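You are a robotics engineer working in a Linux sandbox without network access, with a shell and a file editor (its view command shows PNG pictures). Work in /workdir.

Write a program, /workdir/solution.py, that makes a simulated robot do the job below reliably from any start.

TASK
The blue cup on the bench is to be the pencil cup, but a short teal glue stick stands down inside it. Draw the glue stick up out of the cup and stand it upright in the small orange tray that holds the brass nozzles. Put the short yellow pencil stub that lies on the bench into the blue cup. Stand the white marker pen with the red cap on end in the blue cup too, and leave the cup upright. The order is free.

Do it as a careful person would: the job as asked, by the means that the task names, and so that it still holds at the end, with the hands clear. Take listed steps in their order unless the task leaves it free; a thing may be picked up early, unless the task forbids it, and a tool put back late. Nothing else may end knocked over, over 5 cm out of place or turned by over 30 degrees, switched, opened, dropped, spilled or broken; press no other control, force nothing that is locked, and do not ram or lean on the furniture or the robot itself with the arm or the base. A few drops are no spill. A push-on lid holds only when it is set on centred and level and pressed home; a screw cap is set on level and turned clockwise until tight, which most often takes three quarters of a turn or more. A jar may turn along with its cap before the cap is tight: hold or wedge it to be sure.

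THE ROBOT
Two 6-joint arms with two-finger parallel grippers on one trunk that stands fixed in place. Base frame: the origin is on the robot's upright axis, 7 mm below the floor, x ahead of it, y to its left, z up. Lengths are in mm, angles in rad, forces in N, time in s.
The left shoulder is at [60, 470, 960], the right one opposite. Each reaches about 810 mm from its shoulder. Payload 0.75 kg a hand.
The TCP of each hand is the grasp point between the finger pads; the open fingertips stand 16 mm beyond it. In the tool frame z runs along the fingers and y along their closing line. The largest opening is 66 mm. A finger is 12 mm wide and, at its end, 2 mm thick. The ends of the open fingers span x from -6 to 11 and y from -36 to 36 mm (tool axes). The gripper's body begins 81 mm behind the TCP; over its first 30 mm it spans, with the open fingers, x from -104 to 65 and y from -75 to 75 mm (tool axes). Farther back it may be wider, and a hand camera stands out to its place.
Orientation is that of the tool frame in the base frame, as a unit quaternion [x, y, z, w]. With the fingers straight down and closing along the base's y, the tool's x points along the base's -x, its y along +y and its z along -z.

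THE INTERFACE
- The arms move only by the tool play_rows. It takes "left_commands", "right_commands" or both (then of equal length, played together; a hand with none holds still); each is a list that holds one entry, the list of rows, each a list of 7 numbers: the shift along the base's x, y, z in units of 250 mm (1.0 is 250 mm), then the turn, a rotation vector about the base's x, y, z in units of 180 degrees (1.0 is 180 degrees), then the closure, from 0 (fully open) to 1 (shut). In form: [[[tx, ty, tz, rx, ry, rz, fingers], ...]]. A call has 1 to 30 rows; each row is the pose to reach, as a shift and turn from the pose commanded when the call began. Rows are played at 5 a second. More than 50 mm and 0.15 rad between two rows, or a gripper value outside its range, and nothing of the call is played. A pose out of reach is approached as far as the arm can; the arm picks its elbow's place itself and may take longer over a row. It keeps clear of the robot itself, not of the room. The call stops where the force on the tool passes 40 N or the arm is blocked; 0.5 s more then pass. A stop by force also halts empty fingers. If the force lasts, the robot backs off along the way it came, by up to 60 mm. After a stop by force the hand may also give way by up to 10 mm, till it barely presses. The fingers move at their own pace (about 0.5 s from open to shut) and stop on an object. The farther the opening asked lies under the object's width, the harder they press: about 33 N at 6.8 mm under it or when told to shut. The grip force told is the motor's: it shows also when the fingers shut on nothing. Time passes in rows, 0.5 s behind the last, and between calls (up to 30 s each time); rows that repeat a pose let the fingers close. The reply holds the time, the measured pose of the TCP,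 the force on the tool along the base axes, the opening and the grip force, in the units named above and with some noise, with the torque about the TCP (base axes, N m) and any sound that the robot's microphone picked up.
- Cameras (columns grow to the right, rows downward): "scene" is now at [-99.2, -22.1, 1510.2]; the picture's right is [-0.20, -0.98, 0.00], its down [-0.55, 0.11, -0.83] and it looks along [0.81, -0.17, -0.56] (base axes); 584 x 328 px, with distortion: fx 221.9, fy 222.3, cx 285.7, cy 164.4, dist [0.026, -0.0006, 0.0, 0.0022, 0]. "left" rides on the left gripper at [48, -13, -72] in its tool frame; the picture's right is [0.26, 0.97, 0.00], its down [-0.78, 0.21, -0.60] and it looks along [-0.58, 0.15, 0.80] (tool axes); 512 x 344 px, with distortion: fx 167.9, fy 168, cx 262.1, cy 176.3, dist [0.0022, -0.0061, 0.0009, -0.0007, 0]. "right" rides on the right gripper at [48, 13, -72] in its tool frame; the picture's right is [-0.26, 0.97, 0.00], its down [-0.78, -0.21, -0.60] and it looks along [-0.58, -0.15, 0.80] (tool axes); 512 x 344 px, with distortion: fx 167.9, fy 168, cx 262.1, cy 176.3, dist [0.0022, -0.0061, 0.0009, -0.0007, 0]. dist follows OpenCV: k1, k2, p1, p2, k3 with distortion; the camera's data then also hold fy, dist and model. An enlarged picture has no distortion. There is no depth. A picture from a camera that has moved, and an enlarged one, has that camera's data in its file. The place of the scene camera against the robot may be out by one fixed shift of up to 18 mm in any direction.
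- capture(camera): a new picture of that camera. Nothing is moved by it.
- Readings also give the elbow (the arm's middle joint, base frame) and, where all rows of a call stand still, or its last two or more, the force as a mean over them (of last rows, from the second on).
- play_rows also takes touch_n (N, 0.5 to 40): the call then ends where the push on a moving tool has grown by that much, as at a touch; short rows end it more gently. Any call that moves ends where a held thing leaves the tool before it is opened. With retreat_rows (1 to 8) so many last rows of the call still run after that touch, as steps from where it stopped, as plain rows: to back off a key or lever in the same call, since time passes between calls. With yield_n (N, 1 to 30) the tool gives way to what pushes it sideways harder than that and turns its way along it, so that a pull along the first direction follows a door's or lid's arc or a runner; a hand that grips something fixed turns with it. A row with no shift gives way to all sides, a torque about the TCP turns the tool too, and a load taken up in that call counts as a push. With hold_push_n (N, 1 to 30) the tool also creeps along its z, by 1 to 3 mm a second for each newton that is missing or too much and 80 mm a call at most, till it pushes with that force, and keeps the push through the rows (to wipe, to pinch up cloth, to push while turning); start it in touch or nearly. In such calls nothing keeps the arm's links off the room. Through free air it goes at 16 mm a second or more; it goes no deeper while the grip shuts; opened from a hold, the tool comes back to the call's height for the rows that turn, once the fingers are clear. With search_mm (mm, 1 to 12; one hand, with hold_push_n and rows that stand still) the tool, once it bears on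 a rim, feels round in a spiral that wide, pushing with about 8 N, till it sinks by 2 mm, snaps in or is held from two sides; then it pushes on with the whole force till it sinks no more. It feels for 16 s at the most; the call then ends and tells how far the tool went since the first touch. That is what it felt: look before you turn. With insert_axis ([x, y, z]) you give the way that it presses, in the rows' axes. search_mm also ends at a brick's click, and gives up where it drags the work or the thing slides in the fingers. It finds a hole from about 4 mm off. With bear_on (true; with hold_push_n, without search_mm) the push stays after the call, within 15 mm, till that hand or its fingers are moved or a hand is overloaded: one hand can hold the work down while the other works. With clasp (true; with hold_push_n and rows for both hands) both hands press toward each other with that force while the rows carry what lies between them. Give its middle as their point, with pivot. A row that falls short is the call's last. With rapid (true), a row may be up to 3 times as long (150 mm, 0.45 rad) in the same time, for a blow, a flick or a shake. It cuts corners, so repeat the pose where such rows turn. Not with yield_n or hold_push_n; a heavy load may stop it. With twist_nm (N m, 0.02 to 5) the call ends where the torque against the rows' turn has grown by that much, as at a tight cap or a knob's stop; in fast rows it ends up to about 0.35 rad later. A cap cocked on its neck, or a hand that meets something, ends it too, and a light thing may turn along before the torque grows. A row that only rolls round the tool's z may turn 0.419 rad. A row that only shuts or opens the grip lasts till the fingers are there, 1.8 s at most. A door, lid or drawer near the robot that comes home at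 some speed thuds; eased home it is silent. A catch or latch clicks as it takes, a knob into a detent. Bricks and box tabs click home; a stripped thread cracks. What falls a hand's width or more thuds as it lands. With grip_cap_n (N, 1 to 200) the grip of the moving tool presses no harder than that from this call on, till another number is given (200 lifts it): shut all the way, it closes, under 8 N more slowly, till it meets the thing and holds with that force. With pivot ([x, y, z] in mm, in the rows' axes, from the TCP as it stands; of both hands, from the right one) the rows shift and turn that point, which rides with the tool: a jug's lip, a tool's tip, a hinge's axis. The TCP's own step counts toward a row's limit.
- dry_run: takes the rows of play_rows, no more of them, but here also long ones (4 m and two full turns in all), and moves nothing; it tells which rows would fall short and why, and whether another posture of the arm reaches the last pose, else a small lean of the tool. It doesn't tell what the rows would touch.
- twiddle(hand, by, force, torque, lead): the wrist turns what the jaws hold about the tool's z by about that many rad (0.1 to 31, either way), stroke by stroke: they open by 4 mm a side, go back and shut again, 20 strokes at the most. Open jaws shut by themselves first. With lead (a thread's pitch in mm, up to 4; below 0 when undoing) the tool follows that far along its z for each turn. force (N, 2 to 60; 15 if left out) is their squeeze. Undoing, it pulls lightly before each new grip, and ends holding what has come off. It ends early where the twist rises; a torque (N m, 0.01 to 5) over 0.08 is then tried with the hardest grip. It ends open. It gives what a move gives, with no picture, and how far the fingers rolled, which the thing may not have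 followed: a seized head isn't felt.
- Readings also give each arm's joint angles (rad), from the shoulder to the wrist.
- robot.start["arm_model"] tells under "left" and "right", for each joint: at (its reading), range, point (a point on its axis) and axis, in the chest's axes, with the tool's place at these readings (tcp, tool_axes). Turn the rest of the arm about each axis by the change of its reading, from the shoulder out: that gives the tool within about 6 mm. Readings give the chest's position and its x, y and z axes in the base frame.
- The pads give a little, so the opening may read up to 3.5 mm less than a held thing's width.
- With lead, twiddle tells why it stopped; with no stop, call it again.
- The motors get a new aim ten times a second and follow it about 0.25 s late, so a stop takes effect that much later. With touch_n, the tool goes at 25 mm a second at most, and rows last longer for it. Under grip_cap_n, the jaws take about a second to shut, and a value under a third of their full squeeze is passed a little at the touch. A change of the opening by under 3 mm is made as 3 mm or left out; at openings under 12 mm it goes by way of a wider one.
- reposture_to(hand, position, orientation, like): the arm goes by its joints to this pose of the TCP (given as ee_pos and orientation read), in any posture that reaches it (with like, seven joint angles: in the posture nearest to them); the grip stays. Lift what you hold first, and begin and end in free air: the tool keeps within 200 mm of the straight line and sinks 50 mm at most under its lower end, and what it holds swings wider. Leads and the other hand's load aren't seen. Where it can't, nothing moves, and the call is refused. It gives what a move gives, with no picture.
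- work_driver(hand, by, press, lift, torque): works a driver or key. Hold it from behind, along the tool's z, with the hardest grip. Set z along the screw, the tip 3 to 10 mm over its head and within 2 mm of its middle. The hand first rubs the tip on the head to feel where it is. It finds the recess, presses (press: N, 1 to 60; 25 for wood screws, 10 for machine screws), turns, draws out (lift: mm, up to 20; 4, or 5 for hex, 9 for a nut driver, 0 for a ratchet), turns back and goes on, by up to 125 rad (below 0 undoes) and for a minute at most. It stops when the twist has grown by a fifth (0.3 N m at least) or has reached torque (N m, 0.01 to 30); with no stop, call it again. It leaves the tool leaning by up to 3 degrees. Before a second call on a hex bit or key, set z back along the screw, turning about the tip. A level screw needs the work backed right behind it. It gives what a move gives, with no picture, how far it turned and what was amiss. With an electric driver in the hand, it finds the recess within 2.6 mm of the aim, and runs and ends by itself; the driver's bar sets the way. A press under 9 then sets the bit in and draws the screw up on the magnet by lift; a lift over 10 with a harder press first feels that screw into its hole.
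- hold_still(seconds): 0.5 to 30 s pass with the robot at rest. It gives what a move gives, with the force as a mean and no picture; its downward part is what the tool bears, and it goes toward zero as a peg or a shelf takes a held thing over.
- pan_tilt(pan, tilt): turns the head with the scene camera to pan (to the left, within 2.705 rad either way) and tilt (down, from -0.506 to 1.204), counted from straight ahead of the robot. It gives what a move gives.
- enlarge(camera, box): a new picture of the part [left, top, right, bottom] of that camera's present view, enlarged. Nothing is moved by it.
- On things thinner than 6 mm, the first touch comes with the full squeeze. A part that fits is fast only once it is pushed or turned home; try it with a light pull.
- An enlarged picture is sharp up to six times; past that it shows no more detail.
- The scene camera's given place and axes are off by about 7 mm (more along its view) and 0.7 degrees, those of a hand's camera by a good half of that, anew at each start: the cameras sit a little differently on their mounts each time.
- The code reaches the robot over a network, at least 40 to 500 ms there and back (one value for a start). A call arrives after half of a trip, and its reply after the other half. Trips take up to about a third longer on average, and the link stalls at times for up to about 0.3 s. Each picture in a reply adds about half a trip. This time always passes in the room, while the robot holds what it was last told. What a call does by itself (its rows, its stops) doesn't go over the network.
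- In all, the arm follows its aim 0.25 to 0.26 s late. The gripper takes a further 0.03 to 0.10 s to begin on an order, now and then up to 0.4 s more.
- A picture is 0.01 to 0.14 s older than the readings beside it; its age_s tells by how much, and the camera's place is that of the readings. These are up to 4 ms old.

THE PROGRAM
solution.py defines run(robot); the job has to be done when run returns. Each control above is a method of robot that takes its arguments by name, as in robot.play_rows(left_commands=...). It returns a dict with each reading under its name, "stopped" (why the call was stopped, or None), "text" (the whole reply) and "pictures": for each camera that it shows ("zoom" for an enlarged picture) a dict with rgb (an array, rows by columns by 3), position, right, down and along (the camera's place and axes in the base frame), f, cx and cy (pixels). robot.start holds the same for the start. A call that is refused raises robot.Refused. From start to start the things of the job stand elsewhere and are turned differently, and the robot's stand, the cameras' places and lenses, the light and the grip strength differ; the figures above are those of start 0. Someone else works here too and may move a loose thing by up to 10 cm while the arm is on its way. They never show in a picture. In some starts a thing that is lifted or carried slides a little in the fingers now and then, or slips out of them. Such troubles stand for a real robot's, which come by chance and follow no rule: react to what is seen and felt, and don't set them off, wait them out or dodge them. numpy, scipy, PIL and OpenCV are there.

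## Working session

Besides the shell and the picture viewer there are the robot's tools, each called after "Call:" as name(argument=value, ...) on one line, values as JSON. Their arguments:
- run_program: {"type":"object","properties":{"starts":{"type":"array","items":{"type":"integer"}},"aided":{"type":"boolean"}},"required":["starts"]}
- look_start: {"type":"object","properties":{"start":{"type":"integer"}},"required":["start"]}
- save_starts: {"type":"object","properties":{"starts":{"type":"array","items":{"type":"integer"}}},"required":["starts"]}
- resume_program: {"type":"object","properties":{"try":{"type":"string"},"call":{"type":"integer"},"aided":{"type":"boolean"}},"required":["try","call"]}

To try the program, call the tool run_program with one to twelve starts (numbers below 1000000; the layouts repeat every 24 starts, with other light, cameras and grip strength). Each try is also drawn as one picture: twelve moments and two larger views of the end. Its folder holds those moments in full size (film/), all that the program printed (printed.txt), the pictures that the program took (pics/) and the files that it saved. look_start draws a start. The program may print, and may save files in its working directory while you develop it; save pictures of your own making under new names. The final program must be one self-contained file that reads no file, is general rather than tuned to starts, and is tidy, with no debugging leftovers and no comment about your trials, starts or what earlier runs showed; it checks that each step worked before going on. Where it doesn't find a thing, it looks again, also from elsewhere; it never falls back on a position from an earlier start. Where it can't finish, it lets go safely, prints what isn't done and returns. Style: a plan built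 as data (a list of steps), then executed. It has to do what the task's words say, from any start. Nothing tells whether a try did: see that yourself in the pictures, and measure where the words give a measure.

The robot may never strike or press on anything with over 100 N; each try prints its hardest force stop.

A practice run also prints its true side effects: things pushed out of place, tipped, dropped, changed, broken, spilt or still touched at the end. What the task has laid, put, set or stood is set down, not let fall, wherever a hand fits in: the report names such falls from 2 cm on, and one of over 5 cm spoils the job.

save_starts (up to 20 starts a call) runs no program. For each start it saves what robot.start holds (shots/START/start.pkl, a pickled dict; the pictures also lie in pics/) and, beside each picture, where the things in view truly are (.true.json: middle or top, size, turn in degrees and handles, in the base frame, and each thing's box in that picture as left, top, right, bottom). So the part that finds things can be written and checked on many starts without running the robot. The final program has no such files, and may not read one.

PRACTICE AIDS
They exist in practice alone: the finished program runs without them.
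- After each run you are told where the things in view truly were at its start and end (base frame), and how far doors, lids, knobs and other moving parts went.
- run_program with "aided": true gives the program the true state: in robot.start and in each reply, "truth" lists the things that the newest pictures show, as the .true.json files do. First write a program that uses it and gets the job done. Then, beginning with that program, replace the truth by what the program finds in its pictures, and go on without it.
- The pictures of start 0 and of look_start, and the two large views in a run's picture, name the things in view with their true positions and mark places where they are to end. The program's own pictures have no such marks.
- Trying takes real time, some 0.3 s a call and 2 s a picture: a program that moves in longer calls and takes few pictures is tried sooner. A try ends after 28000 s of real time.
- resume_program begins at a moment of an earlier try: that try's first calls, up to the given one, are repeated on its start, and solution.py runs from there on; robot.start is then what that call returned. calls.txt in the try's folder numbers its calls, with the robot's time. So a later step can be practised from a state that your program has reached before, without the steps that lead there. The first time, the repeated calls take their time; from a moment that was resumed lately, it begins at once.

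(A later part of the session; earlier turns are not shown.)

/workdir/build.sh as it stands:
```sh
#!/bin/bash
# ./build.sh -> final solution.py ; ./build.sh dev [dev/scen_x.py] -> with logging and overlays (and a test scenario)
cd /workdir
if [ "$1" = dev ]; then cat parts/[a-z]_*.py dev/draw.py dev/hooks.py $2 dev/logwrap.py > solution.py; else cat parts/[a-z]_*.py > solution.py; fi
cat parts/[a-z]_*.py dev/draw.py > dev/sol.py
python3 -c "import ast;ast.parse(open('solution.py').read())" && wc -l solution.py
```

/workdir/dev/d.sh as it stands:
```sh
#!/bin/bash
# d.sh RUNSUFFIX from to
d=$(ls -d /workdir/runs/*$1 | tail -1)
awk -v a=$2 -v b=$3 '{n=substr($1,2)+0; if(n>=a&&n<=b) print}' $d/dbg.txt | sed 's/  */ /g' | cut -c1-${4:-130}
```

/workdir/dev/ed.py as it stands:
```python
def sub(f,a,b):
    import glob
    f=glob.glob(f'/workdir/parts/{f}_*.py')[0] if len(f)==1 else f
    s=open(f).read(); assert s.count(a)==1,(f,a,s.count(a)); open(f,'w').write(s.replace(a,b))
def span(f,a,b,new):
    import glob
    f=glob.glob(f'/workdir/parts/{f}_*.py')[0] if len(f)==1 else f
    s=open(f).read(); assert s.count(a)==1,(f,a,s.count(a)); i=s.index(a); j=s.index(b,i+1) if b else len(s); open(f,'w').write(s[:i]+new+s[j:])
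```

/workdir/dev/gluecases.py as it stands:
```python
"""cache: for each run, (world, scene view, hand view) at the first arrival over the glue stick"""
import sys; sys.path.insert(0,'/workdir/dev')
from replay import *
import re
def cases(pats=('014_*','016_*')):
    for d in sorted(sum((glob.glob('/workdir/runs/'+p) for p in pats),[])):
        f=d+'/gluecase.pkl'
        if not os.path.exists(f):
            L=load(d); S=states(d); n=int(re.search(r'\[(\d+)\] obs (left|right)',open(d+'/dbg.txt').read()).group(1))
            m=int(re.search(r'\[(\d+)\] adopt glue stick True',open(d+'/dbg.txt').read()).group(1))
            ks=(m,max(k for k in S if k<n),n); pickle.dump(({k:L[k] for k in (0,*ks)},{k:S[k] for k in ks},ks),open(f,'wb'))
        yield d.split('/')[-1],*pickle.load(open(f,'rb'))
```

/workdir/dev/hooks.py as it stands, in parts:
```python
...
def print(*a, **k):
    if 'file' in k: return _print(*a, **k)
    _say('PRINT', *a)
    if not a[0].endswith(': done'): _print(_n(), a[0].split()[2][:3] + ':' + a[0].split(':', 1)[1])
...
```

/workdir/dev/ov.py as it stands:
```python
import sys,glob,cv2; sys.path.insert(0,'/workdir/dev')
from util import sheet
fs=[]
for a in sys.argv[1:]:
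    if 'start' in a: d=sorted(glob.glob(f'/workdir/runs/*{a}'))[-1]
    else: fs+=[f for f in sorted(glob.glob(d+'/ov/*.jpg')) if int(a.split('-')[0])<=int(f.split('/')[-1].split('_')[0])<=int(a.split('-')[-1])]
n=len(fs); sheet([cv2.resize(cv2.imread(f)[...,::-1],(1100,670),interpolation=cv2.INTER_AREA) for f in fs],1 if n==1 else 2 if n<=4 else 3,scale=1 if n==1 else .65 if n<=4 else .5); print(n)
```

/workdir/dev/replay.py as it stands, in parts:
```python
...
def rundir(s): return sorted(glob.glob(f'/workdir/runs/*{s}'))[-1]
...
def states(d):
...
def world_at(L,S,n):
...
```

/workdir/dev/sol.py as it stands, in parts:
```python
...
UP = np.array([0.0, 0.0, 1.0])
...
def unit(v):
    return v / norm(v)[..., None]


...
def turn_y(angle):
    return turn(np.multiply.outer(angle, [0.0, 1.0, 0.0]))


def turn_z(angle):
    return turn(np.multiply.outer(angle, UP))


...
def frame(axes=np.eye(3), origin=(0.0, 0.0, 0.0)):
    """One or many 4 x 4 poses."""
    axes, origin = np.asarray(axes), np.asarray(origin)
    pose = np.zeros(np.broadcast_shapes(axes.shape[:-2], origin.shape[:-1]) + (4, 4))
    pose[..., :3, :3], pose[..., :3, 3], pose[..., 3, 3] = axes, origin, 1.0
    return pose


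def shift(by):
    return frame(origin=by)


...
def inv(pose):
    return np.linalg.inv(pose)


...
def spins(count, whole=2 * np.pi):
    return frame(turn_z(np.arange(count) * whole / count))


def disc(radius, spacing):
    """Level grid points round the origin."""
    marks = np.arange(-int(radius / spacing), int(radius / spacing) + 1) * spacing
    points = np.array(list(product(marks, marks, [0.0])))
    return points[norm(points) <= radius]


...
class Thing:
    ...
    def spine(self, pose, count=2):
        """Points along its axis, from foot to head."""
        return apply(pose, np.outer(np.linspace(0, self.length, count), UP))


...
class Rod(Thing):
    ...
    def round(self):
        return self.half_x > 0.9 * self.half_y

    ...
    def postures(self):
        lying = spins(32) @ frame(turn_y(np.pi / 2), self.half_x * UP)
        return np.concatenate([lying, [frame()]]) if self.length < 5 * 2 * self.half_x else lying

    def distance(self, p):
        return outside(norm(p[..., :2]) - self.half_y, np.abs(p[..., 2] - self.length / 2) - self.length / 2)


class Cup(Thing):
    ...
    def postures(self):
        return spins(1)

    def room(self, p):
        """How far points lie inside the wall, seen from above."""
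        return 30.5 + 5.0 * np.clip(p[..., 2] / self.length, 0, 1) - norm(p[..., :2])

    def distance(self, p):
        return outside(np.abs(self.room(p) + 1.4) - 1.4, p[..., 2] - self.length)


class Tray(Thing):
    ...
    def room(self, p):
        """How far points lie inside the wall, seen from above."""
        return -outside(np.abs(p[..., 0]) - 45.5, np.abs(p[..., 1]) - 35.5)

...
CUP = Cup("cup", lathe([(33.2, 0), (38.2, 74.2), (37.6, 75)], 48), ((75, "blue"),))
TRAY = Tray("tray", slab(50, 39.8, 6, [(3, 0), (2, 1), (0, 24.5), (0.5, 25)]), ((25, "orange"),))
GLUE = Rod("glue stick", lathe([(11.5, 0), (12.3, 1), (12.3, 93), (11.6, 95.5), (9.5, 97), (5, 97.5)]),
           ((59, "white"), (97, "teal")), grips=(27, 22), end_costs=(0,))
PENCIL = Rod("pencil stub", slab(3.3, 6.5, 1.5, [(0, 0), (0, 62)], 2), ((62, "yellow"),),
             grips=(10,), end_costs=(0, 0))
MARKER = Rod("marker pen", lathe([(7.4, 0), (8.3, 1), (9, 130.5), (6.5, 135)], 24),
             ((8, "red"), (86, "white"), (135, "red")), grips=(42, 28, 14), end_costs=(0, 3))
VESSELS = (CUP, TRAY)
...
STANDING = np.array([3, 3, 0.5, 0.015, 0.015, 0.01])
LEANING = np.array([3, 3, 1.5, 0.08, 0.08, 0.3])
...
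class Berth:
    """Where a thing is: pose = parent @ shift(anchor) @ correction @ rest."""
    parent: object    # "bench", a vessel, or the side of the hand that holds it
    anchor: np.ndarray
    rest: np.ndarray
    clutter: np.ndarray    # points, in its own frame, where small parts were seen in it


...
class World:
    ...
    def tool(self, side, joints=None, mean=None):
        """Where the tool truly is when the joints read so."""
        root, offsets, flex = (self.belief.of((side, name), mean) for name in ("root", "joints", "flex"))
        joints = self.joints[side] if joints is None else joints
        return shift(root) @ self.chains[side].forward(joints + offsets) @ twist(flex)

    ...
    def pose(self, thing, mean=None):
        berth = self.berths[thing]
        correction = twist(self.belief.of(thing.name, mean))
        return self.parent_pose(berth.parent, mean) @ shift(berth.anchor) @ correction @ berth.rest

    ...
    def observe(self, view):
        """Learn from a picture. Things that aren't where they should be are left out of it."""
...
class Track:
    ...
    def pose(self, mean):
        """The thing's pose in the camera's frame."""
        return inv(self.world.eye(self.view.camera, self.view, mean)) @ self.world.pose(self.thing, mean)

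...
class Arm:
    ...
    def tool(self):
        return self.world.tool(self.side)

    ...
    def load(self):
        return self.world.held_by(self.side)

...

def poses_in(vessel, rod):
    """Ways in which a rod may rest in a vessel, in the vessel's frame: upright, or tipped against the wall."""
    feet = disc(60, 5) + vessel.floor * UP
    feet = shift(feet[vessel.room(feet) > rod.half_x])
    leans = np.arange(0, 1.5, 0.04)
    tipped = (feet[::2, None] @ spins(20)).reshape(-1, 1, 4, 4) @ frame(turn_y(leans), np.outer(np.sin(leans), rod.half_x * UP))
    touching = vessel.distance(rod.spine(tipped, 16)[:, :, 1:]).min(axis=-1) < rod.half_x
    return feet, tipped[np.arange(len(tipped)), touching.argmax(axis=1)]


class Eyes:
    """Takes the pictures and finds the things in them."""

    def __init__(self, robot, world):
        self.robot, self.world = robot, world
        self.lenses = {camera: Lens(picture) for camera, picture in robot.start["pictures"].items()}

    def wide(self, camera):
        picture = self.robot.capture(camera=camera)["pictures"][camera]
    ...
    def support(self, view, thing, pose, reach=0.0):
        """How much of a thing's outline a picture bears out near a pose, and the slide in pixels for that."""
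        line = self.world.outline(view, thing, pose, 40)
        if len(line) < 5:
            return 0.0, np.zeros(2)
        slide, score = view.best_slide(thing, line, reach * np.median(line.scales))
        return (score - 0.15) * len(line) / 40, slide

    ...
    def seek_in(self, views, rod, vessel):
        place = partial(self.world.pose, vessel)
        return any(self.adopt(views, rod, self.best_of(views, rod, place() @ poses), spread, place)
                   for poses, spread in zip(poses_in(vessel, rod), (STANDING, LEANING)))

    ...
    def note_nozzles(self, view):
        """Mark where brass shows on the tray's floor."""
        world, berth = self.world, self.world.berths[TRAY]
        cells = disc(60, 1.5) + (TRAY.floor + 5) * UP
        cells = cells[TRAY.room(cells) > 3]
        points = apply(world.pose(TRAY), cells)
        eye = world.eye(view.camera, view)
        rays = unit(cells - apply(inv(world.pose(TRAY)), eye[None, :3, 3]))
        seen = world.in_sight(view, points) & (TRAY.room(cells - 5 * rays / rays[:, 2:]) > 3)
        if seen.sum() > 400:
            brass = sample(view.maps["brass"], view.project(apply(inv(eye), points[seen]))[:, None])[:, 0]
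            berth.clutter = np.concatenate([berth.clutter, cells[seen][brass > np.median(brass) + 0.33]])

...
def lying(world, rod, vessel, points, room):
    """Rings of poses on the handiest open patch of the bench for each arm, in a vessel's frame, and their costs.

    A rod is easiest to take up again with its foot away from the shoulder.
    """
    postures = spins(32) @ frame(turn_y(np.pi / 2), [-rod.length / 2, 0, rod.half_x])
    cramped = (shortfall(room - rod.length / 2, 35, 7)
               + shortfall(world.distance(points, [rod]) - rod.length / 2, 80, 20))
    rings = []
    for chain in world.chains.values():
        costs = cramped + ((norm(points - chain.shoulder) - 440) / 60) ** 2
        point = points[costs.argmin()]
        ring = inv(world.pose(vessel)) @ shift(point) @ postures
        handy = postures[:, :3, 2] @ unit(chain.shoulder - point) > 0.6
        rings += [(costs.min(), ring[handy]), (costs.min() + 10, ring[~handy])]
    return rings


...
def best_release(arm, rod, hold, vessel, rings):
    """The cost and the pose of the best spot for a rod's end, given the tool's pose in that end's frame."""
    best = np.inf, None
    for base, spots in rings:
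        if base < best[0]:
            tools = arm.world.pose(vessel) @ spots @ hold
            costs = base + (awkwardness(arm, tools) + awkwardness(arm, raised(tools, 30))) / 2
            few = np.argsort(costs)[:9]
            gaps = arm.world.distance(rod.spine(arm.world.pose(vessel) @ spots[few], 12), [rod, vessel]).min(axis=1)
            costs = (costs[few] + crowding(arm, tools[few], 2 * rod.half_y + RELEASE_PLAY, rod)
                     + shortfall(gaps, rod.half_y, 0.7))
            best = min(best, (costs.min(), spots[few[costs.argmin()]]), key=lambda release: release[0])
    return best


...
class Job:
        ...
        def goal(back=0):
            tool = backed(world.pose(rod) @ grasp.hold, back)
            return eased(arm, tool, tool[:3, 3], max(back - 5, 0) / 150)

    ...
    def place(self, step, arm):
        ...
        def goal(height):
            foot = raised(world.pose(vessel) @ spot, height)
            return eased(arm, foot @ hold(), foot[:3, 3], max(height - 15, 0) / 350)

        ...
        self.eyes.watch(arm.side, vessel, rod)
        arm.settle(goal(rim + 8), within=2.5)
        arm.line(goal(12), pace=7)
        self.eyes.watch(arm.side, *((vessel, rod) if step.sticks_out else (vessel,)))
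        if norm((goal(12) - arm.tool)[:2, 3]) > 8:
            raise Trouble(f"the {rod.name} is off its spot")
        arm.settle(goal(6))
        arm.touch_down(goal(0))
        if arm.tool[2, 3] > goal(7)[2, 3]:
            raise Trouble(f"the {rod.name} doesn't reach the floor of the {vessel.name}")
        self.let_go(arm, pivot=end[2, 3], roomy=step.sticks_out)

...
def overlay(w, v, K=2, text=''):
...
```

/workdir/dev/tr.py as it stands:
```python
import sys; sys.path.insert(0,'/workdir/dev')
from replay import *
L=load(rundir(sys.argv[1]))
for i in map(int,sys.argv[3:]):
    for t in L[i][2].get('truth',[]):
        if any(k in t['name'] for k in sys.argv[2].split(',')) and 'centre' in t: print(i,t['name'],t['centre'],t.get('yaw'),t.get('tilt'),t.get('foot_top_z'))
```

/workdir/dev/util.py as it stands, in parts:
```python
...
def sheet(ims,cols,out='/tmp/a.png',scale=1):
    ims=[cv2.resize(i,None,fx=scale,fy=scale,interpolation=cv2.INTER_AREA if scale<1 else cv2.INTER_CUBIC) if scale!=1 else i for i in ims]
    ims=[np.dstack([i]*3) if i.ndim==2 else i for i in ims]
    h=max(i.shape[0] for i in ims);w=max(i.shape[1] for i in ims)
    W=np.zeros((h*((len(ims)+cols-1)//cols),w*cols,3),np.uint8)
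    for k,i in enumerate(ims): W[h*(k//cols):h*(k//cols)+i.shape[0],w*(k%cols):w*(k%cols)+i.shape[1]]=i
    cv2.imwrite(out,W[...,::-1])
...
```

Call:
run_program(starts=[67,69,70,71,72,73], aided=true)

```text
start 67: the program ran to its end; ended at 312 s after 224 calls; force stops 0; side effects: none; picture: runs/020_start67/film.png
truly, at the start (base frame, mm): glue stick middle [526.0, -22.0, 916.0], turned -139.0 degrees; screw tray top [558.0, 219.0, 862.0], turned 63.0 degrees; carpenter pencil middle [433.0, 130.0, 862.0], turned 127.0 degrees; printed cup middle [526.0, -22.0, 896.0], turned -139.0 degrees; marker pen middle [536.0, -159.0, 868.0], turned 38.0 degrees; screw tray middle [558.0, 219.0, 871.0], turned 63.0 degrees; ball bearing middle [631.0, 55.0, 862.0], turned -139.0 degrees
truly, at the end (base frame, mm): glue stick middle [532.0, 202.0, 911.0], turned -171.0 degrees; screw tray top [558.0, 219.0, 862.0], turned 63.0 degrees; carpenter pencil middle [542.0, -7.0, 898.0], turned 132.0 degrees; printed cup middle [528.0, -20.0, 896.0], turned -139.0 degrees; marker pen middle [516.0, -29.0, 935.0], turned 14.0 degrees; screw tray middle [558.0, 219.0, 871.0], turned 63.0 degrees
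truly, parts that move: press ram slides from 0 (shut) to 62 (open) mm: -0 at the start, -0 to -0 on the way, -0 at the end; press lever turns from 0 (shut) to 110 (open) degrees: -0 at the start, -0 to -0 on the way, -0 at the end
60 glu: the glue stick slipped out of the fingers
130 pen: the pencil stub slipped out of the fingers
204 mar: the marker pen slipped out of the fingers

start 69: the program ran to its end; ended at 590 s after 394 calls; force stops 0; side effects: none; picture: runs/020_start69/film.png
truly, at the start (base frame, mm): glue stick middle [506.0, -25.0, 918.0], turned -132.0 degrees; screw tray top [540.0, 243.0, 864.0], turned -160.0 degrees; carpenter pencil middle [443.0, 26.0, 864.0], turned -60.0 degrees; printed cup middle [506.0, -25.0, 898.0], turned -132.0 degrees; marker pen middle [617.0, -131.0, 870.0], turned 36.0 degrees; screw tray middle [540.0, 243.0, 873.0], turned -160.0 degrees; ball bearing middle [601.0, 64.0, 864.0], turned -132.0 degrees
truly, at the end (base frame, mm): glue stick middle [522.0, 217.0, 913.0], turned -134.0 degrees; screw tray top [540.0, 243.0, 864.0], turned -160.0 degrees; printed cup middle [503.0, -22.0, 898.0], turned -133.0 degrees; marker pen middle [614.0, -71.0, 869.0], turned 93.0 degrees; brass nozzle middle [526.0, 246.0, 869.0], turned -170.0 degrees; brass nozzle middle [550.0, 254.0, 869.0], turned -170.0 degrees; screw tray middle [540.0, 243.0, 873.0], turned -160.0 degrees; press ram middle [686.0, 351.0, 1023.0], slid to -0.0 (shut 0.0, open 62.0)
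truly, parts that move: press ram slides from 0 (shut) to 62 (open) mm: -0 at the start, -0 to -0 on the way, -0 at the end; press lever turns from 0 (shut) to 110 (open) degrees: -0 at the start, -0 to -0 on the way, -0 at the end
50 glu: the glue stick slipped out of the fingers
122 pen: the pencil stub slipped out of the fingers
174 pen: the pencil stub is nowhere to be seen
197 mar: the marker pen slipped out of the fingers
247 mar: the marker pen doesn't reach the floor of the cup
269 mar: the marker pen doesn't reach the floor of the cup
291 mar: the marker pen doesn't reach the floor of the cup
313 mar: the marker pen doesn't reach the floor of the cup
335 mar: the marker pen doesn't reach the floor of the cup
357 mar: the marker pen doesn't reach the floor of the cup
379 mar: the marker pen doesn't reach the floor of the cup
394 pen: NOT done, the pencil stub is nowhere to be seen
394 mar: NOT done, the marker pen doesn't reach the floor of the cup

start 70: the program ran to its end; ended at 497 s after 306 calls; force stops 0; side effects: none; picture: runs/020_start70/film.png
truly, at the start (base frame, mm): glue stick middle [533.0, -13.0, 911.0], turned -136.0 degrees; screw tray top [570.0, 253.0, 857.0], turned -61.0 degrees; carpenter pencil middle [439.0, 42.0, 857.0], turned -1.0 degrees; printed cup middle [533.0, -13.0, 891.0], turned -136.0 degrees; marker pen middle [527.0, -161.0, 863.0], turned -48.0 degrees; screw tray middle [570.0, 253.0, 866.0], turned -61.0 degrees; ball bearing middle [633.0, 70.0, 857.0], turned -136.0 degrees
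truly, at the end (base frame, mm): glue stick middle [573.0, 284.0, 906.0], turned -11.0 degrees; screw tray top [570.0, 253.0, 857.0], turned -61.0 degrees; carpenter pencil middle [557.0, 1.0, 893.0], turned -58.0 degrees; printed cup middle [540.0, -11.0, 891.0], turned -135.0 degrees; marker pen middle [534.0, -9.0, 930.0], turned -162.0 degrees; screw tray middle [570.0, 253.0, 866.0], turned -61.0 degrees
truly, parts that move: press ram slides from 0 (shut) to 62 (open) mm: -0 at the start, -0 to -0 on the way, -0 at the end; press lever turns from 0 (shut) to 110 (open) degrees: -0 at the start, -0 to -0 on the way, -0 at the end
52 glu: the glue stick slipped out of the fingers
156 pen: the pencil stub slipped out of the fingers
230 mar: the marker pen slipped out of the fingers
254 mar: the marker pen slipped out of the fingers

start 71: the program ran to its end; ended at 406 s after 259 calls; force stops 0; side effects: glue tipped; pencil on the floor; glue on the floor; glue was dropped, not set down; picture: runs/020_start71/film.png
truly, at the start (base frame, mm): glue stick middle [518.0, 40.0, 917.0], turned -129.0 degrees; screw tray top [494.0, 220.0, 862.0], turned -151.0 degrees; carpenter pencil middle [434.0, -11.0, 862.0], turned -37.0 degrees; printed cup middle [518.0, 40.0, 897.0], turned -129.0 degrees; marker pen middle [496.0, -96.0, 868.0], turned 169.0 degrees; screw tray middle [494.0, 220.0, 872.0], turned -151.0 degrees; ball bearing middle [607.0, 136.0, 863.0], turned -129.0 degrees; ball bearing middle [639.0, 111.0, 863.0], turned -129.0 degrees
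truly, at the end (base frame, mm): glue stick middle [602.0, 718.0, 12.0], turned -135.0 degrees; screw tray top [494.0, 220.0, 862.0], turned -151.0 degrees; carpenter pencil middle [385.0, -423.0, 2.0], turned 13.0 degrees; printed cup middle [518.0, 40.0, 897.0], turned -129.0 degrees; marker pen middle [515.0, 41.0, 936.0], turned 147.0 degrees; brass nozzle middle [480.0, 221.0, 867.0], turned -161.0 degrees; brass nozzle middle [502.0, 232.0, 867.0], turned -161.0 degrees; screw tray middle [494.0, 220.0, 872.0], turned -151.0 degrees; press ram middle [675.0, 428.0, 1022.0], slid to -0.0 (shut 0.0, open 62.0)
truly, parts that move: press ram slides from 0 (shut) to 62 (open) mm: -0 at the start, -0 to -0 on the way, -0 at the end; press lever turns from 0 (shut) to 110 (open) degrees: -0 at the start, -0 to -0 on the way, -0 at the end
50 glu: the glue stick slipped out of the fingers
109 glu: the glue stick is nowhere to be seen
133 pen: the pencil stub slipped out of the fingers
183 pen: the pencil stub is nowhere to be seen
206 mar: the marker pen slipped out of the fingers
259 glu: NOT done, the glue stick is nowhere to be seen
259 pen: NOT done, the pencil stub is nowhere to be seen

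start 72: the program ran to its end; ended at 343 s after 249 calls; force stops 0; side effects: none; picture: runs/020_start72/film.png
truly, at the start (base frame, mm): glue stick middle [531.0, 18.0, 925.0], turned -133.0 degrees; screw tray top [539.0, 292.0, 870.0], turned 125.0 degrees; carpenter pencil middle [502.0, 121.0, 871.0], turned -121.0 degrees; printed cup middle [531.0, 18.0, 905.0], turned -133.0 degrees; marker pen middle [629.0, -151.0, 876.0], turned 36.0 degrees; screw tray middle [539.0, 292.0, 880.0], turned 125.0 degrees; ball bearing middle [627.0, 107.0, 871.0], turned -133.0 degrees
truly, at the end (base frame, mm): glue stick middle [541.0, 262.0, 920.0], turned -83.0 degrees; screw tray top [539.0, 292.0, 870.0], turned 125.0 degrees; carpenter pencil middle [547.0, 4.0, 907.0], turned 47.0 degrees; printed cup middle [532.0, 18.0, 905.0], turned -133.0 degrees; marker pen middle [517.0, 30.0, 944.0], turned 28.0 degrees; screw tray middle [539.0, 292.0, 880.0], turned 125.0 degrees
truly, parts that move: press ram slides from 0 (shut) to 62 (open) mm: -0 at the start, -0 to -0 on the way, -0 at the end; press lever turns from 0 (shut) to 110 (open) degrees: -0 at the start, -0 to -0 on the way, -0 at the end
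52 glu: the glue stick slipped out of the fingers
122 pen: the pencil stub slipped out of the fingers
194 mar: the marker pen slipped out of the fingers

start 73: the program ran to its end; ended at 506 s after 314 calls; force stops 0; side effects: none; picture: runs/020_start73/film.png
truly, at the start (base frame, mm): glue stick middle [525.0, -45.0, 915.0], turned -131.0 degrees; screw tray top [496.0, 184.0, 861.0], turned -123.0 degrees; carpenter pencil middle [398.0, 53.0, 861.0], turned -53.0 degrees; printed cup middle [525.0, -45.0, 896.0], turned -131.0 degrees; marker pen middle [646.0, -197.0, 867.0], turned 117.0 degrees; screw tray middle [496.0, 184.0, 870.0], turned -123.0 degrees; ball bearing middle [618.0, 47.0, 861.0], turned -131.0 degrees
truly, at the end (base frame, mm): glue stick middle [521.0, 198.0, 910.0], turned -36.0 degrees; screw tray top [496.0, 184.0, 861.0], turned -123.0 degrees; carpenter pencil middle [544.0, -62.0, 898.0], turned 47.0 degrees; printed cup middle [526.0, -45.0, 896.0], turned -130.0 degrees; marker pen middle [517.0, -37.0, 935.0], turned -141.0 degrees; brass nozzle middle [496.0, 199.0, 866.0], turned -133.0 degrees; brass nozzle middle [483.0, 178.0, 866.0], turned -133.0 degrees; screw tray middle [496.0, 184.0, 870.0], turned -123.0 degrees; press ram middle [694.0, 337.0, 1021.0], slid to -0.0 (shut 0.0, open 62.0)
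truly, parts that move: press ram slides from 0 (shut) to 62 (open) mm: -0 at the start, -0 to -0 on the way, -0 at the end; press lever turns from 0 (shut) to 110 (open) degrees: -0 at the start, -0 to -0 on the way, -0 at the end
51 glu: the glue stick slipped out of the fingers
187 pen: the pencil stub slipped out of the fingers
262 mar: the marker pen slipped out of the fingers
```

```bash
cd /workdir && for d in runs/020_*; do echo $d; grep -h "LETGO\|adopt.*True\|GRASP" $d/dbg.txt | awk 'f||/LETGO/{f=1;print}' | sed 's/  */ /g; s/ True strain//; s/glue stick/glu/; s/pencil stub/pen/; s/marker pen/mar/' | cut -c1-75; done | head -90; python3 dev/tr.py 020_start69 pencil 130 134 135 136 137 138 139 140;  python3 dev/ov.py 020_start69 130-138
```

```text
runs/020_start67
[58] LETGO glu [530. -24.9 895.5 531. -25.2 993. ]
[70] adopt glu 2 glu 0.60/0.72 [532.4 -20. 870.8] tilt 0
[70] GRASP glu left 0.8 46.6 slant 40
[108] GRASP pen right 3.6 35.0 slant -35
[128] LETGO pen [ 498.5 -54.6 1033.5 489.9 -64.2 972.8]
[136] adopt pen 0 pen 1.00/0.98 [ 457.6 -119.1 864.1] tilt 90
[136] GRASP pen right 3.5 35.0 slant -30
[179] GRASP mar right 5.2 40.0 slant -30
[202] LETGO mar [ 521.9 -31. 1090.5 521.5 -30.3 955.5]
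[218] adopt mar 1 mar 1.00/1.00 [520.2 -32.6 871.3] tilt 0
runs/020_start69
[48] LETGO glu [ 507.2 -27.8 921.4 506.3 -27.6 1018.9]
[60] adopt glu 0 glu 0.58/0.86 [507.1 -26.9 871.9] tilt 0
[60] GRASP glu left 0.5 46.6 slant 45
[97] GRASP pen right 1.2 35.0 slant -35
[120] LETGO pen [ 509.2 -14.9 1021.2 496.6 -26.2 961.6]
[176] GRASP mar right 6.7 40.0 slant -35
[195] LETGO mar [ 511.5 -110.5 1013.9 505. 19.2 976.9]
[212] adopt mar 0 mar 1.00/1.00 [ 610.4 -144.3 869.2] tilt 90
[212] GRASP mar right 7.0 40.0 slant -35
runs/020_start70
[50] LETGO glu [ 531.1 122.2 941.3 562.9 135.4 1032.5]
[59] adopt glu 0 glu 1.00/0.88 [570.3 138.3 863.9] tilt 90
[59] GRASP glu NONE
[60] GRASP glu left 16.6 46.6 slant 0
[90] adopt glu 0 glu 1.00/0.93 [459.1 113.1 864.3] tilt 90
[90] GRASP glu left 7.9 46.6 slant 20
[134] GRASP pen left 6.2 35.0 slant 30
[154] LETGO pen [443.2 8.7 926.4 480.1 55.5 943.7]
[163] adopt pen 0 pen 1.00/1.00 [438.7 8.3 857.4] tilt 90
[163] GRASP pen right 9.1 35.0 slant -35
[206] GRASP mar right 3.2 40.0 slant 30
[228] LETGO mar [ 497.4 -15.4 972.4 510.5 -19.8 1106.7]
[236] adopt mar 0 mar 1.00/0.97 [441.2 -25.1 864.9] tilt 90
[236] GRASP mar right 3.8 40.0 slant 30
[262] adopt mar 0 mar 1.00/0.93 [442.3 -30.9 863.9] tilt 90
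[262] GRASP mar right 3.4 40.0 slant 30
runs/020_start71
[48] LETGO glu [ 462.9 261.7 965.9 477.6 247.3 1061.2]
[111] GRASP pen right 12.2 35.0 slant -30
[131] LETGO pen [438.1 -12.7 988. 497.5 5.1 989.1]
[185] GRASP mar right 0.7 40.0 slant 35
[204] LETGO mar [ 511. -111.5 935.3 446.2 -31.7 1022.8]
[213] adopt mar 0 mar 1.00/0.95 [477.8 -96.9 871.4] tilt 90
[213] GRASP mar right 3.7 40.0 slant -35
runs/020_start72
[50] LETGO glu [ 535.9 12.9 945. 536.6 12.8 1042.5]
[62] adopt glu 0 glu 0.58/0.89 [536.7 12.5 880.6] tilt 0
[62] GRASP glu left 0.4 46.6 slant 45
[101] GRASP pen left 5.1 35.0 slant 35
[120] LETGO pen [551.9 112.3 934.4 490. 114.3 936.7]
[130] adopt pen 0 pen 1.00/0.88 [485.4 92.7 873.8] tilt 90
[130] GRASP pen left 2.4 35.0 slant -35
[173] GRASP mar right 5.2 40.0 slant -35
[192] LETGO mar [ 575.9 -149.5 1008.3 571.6 -15.4 992.7]
[201] adopt mar 0 mar 1.00/0.85 [ 638.1 -158.6 879.6] tilt 90
[201] GRASP mar right 15.5 40.0 slant -20
runs/020_start73
[49] LETGO glu [ 488. 74.9 960.5 498.8 111.8 1050.1]
[57] adopt glu 0 glu 1.00/0.83 [512. 76.6 877.9] tilt 90
[57] GRASP glu NONE
[58] GRASP glu left 12.4 46.6 slant -17
[89] adopt glu 0 glu 1.00/0.92 [388.9 -21.5 875.4] tilt 90
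[89] GRASP glu NONE
[90] GRASP glu right 23.7 46.6 slant 0
[121] adopt glu 0 glu 1.00/1.00 [344.3 5.4 872.5] tilt 90
[121] GRASP glu left 9.0 46.6 slant 20
[166] GRASP pen right 1.3 35.0 slant -35
[185] LETGO pen [425.8 10.4 991.5 483.6 -3.3 973.7]
[194] adopt pen 0 pen 1.00/1.00 [483.1 22.6 863. ] tilt 90
[194] GRASP pen left 13.7 35.0 slant 25
[238] GRASP mar right 16.7 40.0 slant -15
[260] LETGO mar [ 656.5 -192.9 963.6 534.7 -147.5 927.1]
[269] adopt mar 0 mar 1.00/0.90 [ 675. -213.4 868.6] tilt 90
[269] GRASP mar right 0.8 40.0 slant 35
130 carpenter pencil [505.0, -24.0, 886.0] -129.0 89 [870.0, 901.0]
134 carpenter pencil [505.0, -24.0, 886.0] -129.0 89 [870.0, 901.0]
135 carpenter pencil [505.0, -24.0, 886.0] -129.0 89 [870.0, 901.0]
136 carpenter pencil [505.0, -24.0, 886.0] -129.0 89 [870.0, 901.0]
137 carpenter pencil [505.0, -24.0, 886.0] -129.0 89 [870.0, 901.0]
138 carpenter pencil [505.0, -24.0, 886.0] -129.0 89 [870.0, 901.0]
139 carpenter pencil [505.0, -24.0, 886.0] -129.0 89 [870.0, 901.0]
140 carpenter pencil [505.0, -24.0, 886.0] -129.0 89 [870.0, 901.0]
5
```

View /tmp/a.png

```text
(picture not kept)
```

```bash
cd /workdir && dev/d.sh 020_start69 135 138; dev/d.sh 020_start69 232 252 | grep -v " line"; dev/d.sh 020_start73 56 122 | grep -v "obs\| line"; cat dev/gluetest.py
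```

```text
[135] obs right strain 1 tra 0.80/0.98 cup 1.00/1.00 glu 0.53/0.97 mar 0.68/0.93 bench 860.7
[137] obs right strain 1 cup 1.00/1.00 mar 0.57/0.91 bench 860.5
[137] adopt pencil stub False strain 0 pen 1.00/0.32 [490.5 -42.9 869.6] tilt 0
[137] adopt pencil stub False strain 2 pen 1.00/0.43 [514.7 -17.2 872.1] tilt 48
[138] obs right strain 1 tra 0.90/0.96 cup 0.27/1.00 glu 0.60/1.00 bench 860.4
[138] adopt pencil stub False strain 0 [534. 243.2 863.3] tilt 0
[138] adopt pencil stub False strain 0 [527.6 246.2 863.3] tilt 0
[232] obs scene strain 1 tra 0.63/0.92 cup 0.72/0.98 glu 0.83/0.92 mar 0.32/1.00 bench 860.9
[233] obs right strain 2 tra 0.85/1.00 cup 0.72/0.95 glu 0.78/0.98 mar 0.68/0.88 bench 861.0
[234] travel right [ 492. -26.8 1063.9] [0.96, 0.49, 1.15, -0.71, 0.88, 1.11]
[235] obs scene strain 0 tra 0.92/0.95 cup 0.85/0.98 glu 0.83/0.92 bench 861.1
[236] obs right strain 3 cup 0.18/1.00 mar 0.72/0.88 bench 861.0
[239] obs scene strain 0 tra 0.50/1.00 cup 0.37/1.00 glu 0.83/0.96 bench 861.0
[240] obs right strain 0 tra 0.20/1.00 cup 0.48/1.00 mar 0.52/0.74 bench 861.0
[247] PRINT stand the marker pen in the cup: the marker pen doesn't reach the floor of the cup
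[250] travel right [ 275.1 -455.4 1130.1] [0.1, -0.49, 1.8, 0.0, 1.75, 0.0]
[251] obs scene strain 0 tra 0.22/1.00 cup 1.00/0.98 bench 860.9
[57] adopt glue stick True strain 0 glu 1.00/0.83 [512. 76.6 877.9] tilt 90
[57] GRASP glue stick NONE
[58] GRASP glue stick left 12.4 46.6 slant -17
[59] grip left 46.6 -> 47.0
[61] travel left [504.2 87.5 986.6] [0.72, 0.65, 0.9, 0.0, 1.32, -0.07]
[64] travel left [504.7 86.2 938.4] [0.71, 0.67, 1.01, 0.01, 1.19, -0.09]
[71] grip left 36.6 -> 37.0
[75] grip left 0 -> 23.3
[77] travel left [389.3 -32. 966.2] [0.96, 0.7, 0.87, 0.12, 1.28, -0.48]
[82] grip left 32.6 -> 32.9
[86] travel left [ 278.5 447.6 1134.7] [0.1, -0.49, 1.8, 0.0, 1.75, 0.0]
[89] adopt glue stick True strain 0 glu 1.00/0.92 [388.9 -21.5 875.4] tilt 90
[89] GRASP glue stick NONE
[90] GRASP glue stick right 23.7 46.6 slant 0
[91] grip right 46.6 -> 47.0
[93] travel right [396.2 -90.6 982.6] [0.85, 0.55, 1.03, 0.0, 1.56, -0.89]
[96] travel right [398.2 -63.5 937.7] [0.89, 0.66, 1.01, -0.04, 1.48, -0.87]
[103] grip right 36.6 -> 37.0
[107] grip right 0 -> 22.6
[109] travel right [327.8 -34.7 963.1] [1.04, 0.57, 1.08, -0.04, 1.51, 0.03]
[114] grip right 32.6 -> 32.3
[118] travel right [ 275.9 -444.1 1136.5] [0.1, -0.49, 1.8, 0.0, 1.75, 0.0]
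[121] adopt glue stick True strain 0 glu 1.00/1.00 [344.3 5.4 872.5] tilt 90
[121] GRASP glue stick left 9.0 46.6 slant 20
[122] grip left 46.6 -> 46.3
import sys; sys.path.insert(0,'dev')
from gluecases import *
from sol import *
def rep(w,e,views):
    ok=e.seek_in(views,GLUE,CUP)
    if not ok: return 'FAIL'
    p=inv(w.pose(CUP))@w.pose(GLUE)
    return f'{norm(GLUE.spine(p)[1][:2]):.0f}/{100*w.fit(views[0],[GLUE]).matched.get(GLUE,0):.0f}'+('T' if tilt_of(p)>.1 else '')
A=[];B=[]
for name,L,S,ks in cases():
    class R: start=L[0][2]
    w,v=world_at(L,S,ks[0]); w.forget(GLUE); w.observe(v); A.append(rep(w,Eyes(R,w),[v]))
    _,vs=world_at(L,S,ks[1]); w,v=world_at(L,S,ks[2]); w.forget(GLUE); w.observe(v); B.append(rep(w,Eyes(R,w),[v,vs]))
print('scene',*A);print('hand ',*B)
C=[]
if not os.path.exists('dev/first.pkl'):
    o=[]
    for d in sorted(glob.glob('runs/00[67]_start*')):
        L=load(d); o.append((L[0][2],[r for n,k,r in L if 'left_ee_pos' in r][-1],[p for n,kw,r in L[1:] for p in r['pictures'].values()][3]))
    pickle.dump(o,open('dev/first.pkl','wb'))
for st,r,p in pickle.load(open('dev/first.pkl','rb')):
    class R: start=st
    w=World(st); w.read(r); e=Eyes(R,w); v=w.view('scene',p); c=e.on_bench(v,CUP,960+np.arange(-130,-50,10)); w.level=c[0][1][2,3]; e.adopt([v],CUP,c[0][1])
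    C.append(rep(w,e,[w.view('scene',p)]))
print('first',*C)
```

```bash
cd /workdir && python3 - <<'E'
import sys; sys.path.insert(0,'dev')
from ed import *
span('f','def poses_in(','class Eyes','''def poses_in(vessel, rod):
    """Ways in which a rod may rest in a vessel, in the vessel's frame: upright, or tipped against the wall."""
    feet, leans = disc(60, 5) + vessel.floor * UP, np.arange(0, 1.5, 0.04)
    feet = shift(feet[vessel.room(feet) > rod.half_x])
    yield feet, STANDING
    for roll, half in ((0, rod.half_x), (np.pi / 2, rod.half_y))[:2 - rod.round]:
        tips = frame(turn_y(leans) @ turn_z(roll), np.outer(np.sin(leans), half * UP))
        tipped = (feet[::2, None] @ spins(20)).reshape(-1, 1, 4, 4) @ tips
        touching = vessel.distance(rod.spine(tipped @ shift([half, 0, 0] @ turn_z(roll)), 40)).min(axis=-1) < 0.5
        yield tipped[np.arange(len(tipped)), (touching | (leans == leans[-1])).argmax(axis=1)], LEANING


''')
sub('f','''for poses, spread in zip(poses_in(vessel, rod), (STANDING, LEANING)))''','''for poses, spread in poses_in(vessel, rod))''')
sub('g','''        ring = inv(world.pose(vessel)) @ shift(point) @ postures
        handy = postures[:, :3, 2] @ unit(chain.shoulder - point) > 0.6
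        rings += [(costs.min(), ring[handy]), (costs.min() + 10, ring[~handy])]
''','''        unhandy = 1 - postures[:, :3, 2] @ unit(chain.shoulder - point)
        rings.append((costs.min() + 12 * unhandy, inv(world.pose(vessel)) @ shift(point) @ postures))
''')
sub('g','if base < best[0]:','if np.min(base) < best[0]:')
sub('h','''        if arm.tool[2, 3] > goal(7)[2, 3]:
''','''        if arm.tool[2, 3] > goal(7)[2, 3]:
            world.berths[vessel].add_clutter(spot[None, :3, 3])
''')
sub('d','''were seen in it
''','''were seen or felt in it

    def add_clutter(self, points):
        self.clutter = np.concatenate([self.clutter, points])
''')
sub('f','''        world, berth = self.world, self.world.berths[TRAY]
        cells = disc''','''        world, cells = self.world, disc''')
sub('f','''berth.clutter = np.concatenate([berth.clutter, cells[seen][brass > np.median(brass) + 0.33]])''','''world.berths[TRAY].add_clutter(cells[seen][brass > np.median(brass) + 0.33])''')
E
./build.sh dev; cat > /tmp/t.py <<'E'
import sys,time; sys.path.insert(0,'/workdir/dev')
from replay import *
from sol import *
for v in VESSELS:
    for r in (GLUE,PENCIL,MARKER): print(v.name,r.name,[(len(p),np.degrees(np.percentile(np.arccos(p[:,2,2]),[0,25,50,75,100])).round().tolist()) for p,_ in poses_in(v,r)][1:])
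d=rundir('020_start69'); L=load(d); S=states(d)
class R: start=L[0][2]
for n in (137,233):
    w,v=world_at(L,S,n); w.observe(v); t=time.time(); ok=Eyes(R,w).seek_in([v],PENCIL,CUP); print(n,ok,ok and PENCIL.spine(w.pose(PENCIL)).round(),time.time()-t)
E
python3 /tmp/t.py & python3 dev/gluetest.py; wait
```

```text
1762 solution.py
scene 1/89 1/94 1/91 1/91 0/89 1/88 1/78 0/94 0/86 1/83 1/86 1/97 1/91 1/86 0/83 1/80
hand  0/89 3/91 1/89 6/79 1/81 0/89 4/88 2/100 1/93 2/68 1/86 1/71 0/97 0/91 0/94 1/88
first 0/89 1/86 0/89 1/77 1/83 0/94 1/89 0/86 1/86 0/92 1/75 0/92 1/81 0/94 1/94 1/89 1/86 1/91 1/86 0/92 0/86 0/83 1/83 0/86
cup glue stick [(460, [5.0, 14.0, 21.0, 25.0, 34.0])]
cup pencil stub [(980, [5.0, 16.0, 28.0, 39.0, 69.0]), (980, [nan, nan, nan, nan, nan])]
cup marker pen [(620, [7.0, 14.0, 22.0, 30.0, 39.0])]
tray glue stick [(1180, [9.0, 39.0, 60.0, 66.0, 78.0])]
tray pencil stub [(2220, [5.0, 37.0, 60.0, 69.0, 85.0]), (2220, [nan, nan, nan, nan, nan])]
tray marker pen [(1660, [5.0, 41.0, 57.0, 69.0, 78.0])]
137 True [[504. -28. 871.]
 [491. -44. 930.]] 3.337311267852783
233 False False 3.7790606021881104/tmp/t.py:5: RuntimeWarning: invalid value encountered in arccos
  for r in (GLUE,PENCIL,MARKER): print(v.name,r.name,[(len(p),np.degrees(np.percentile(np.arccos(p[:,2,2]),[0,25,50,75,100])).round().tolist()) for p,_ in poses_in(v,r)][1:])
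```

```bash
cd /workdir && cat > /tmp/t.py <<'E'
import sys,time; sys.path.insert(0,'/workdir/dev')
from replay import *
from sol import *
d=rundir('020_start69'); L=load(d); S=states(d)
class R: start=L[0][2]
ims=[]
for n in (137,233):
    w,v=world_at(L,S,n); w.observe(v); e=Eyes(R,w)
    for p,_ in poses_in(CUP,PENCIL):
        P=w.pose(CUP)@p; sc=np.array([e.support(v,PENCIL,x)[0] for x in P])
        for i in np.argsort(-sc)[:3]: print(n,round(sc[i],2),PENCIL.spine(P[i]).round().ravel())
    ok=e.seek_in([v],PENCIL,CUP)
    ims+=[overlay(w,v,2,''),cv2.resize(np.dstack([(255*v.maps['yellow']).astype(np.uint8)]*3),None,fx=2,fy=2)]
sheet(ims,2,scale=.7)
E
python3 /tmp/t.py
```

```text
137 0.3 [490. -43. 870. 490. -43. 932.]
137 0.23 [491. -48. 870. 491. -48. 932.]
137 0.19 [495. -38. 870. 495. -38. 932.]
137 0.19 [515. -17. 872. 489. -55. 913.]
137 0.13 [520. -17. 872. 481. -47. 910.]
137 0.13 [505. -27. 871. 479. -48. 924.]
137 0.45 [500. -33. 872. 488. -51. 930.]
137 0.44 [495. -38. 871. 487. -50. 931.]
137 0.39 [505. -27. 873. 489. -51. 928.]
233 0.0 [479. -37. 870. 479. -37. 932.]
233 0.0 [479. -32. 870. 479. -32. 932.]
233 0.0 [479. -27. 870. 479. -27. 932.]
233 0.0 [504. -46. 872. 472. -24. 920.]
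233 0.0 [498. -21. 872. 472. -22. 928.]
233 0.0 [498. -21. 872. 471. -31. 927.]
233 0.0 [524. -36. 871. 533. -33. 932.]
233 0.0 [519. -26. 872. 532. -21. 932.]
233 0.0 [519. -26. 872. 532. -16. 932.]
```

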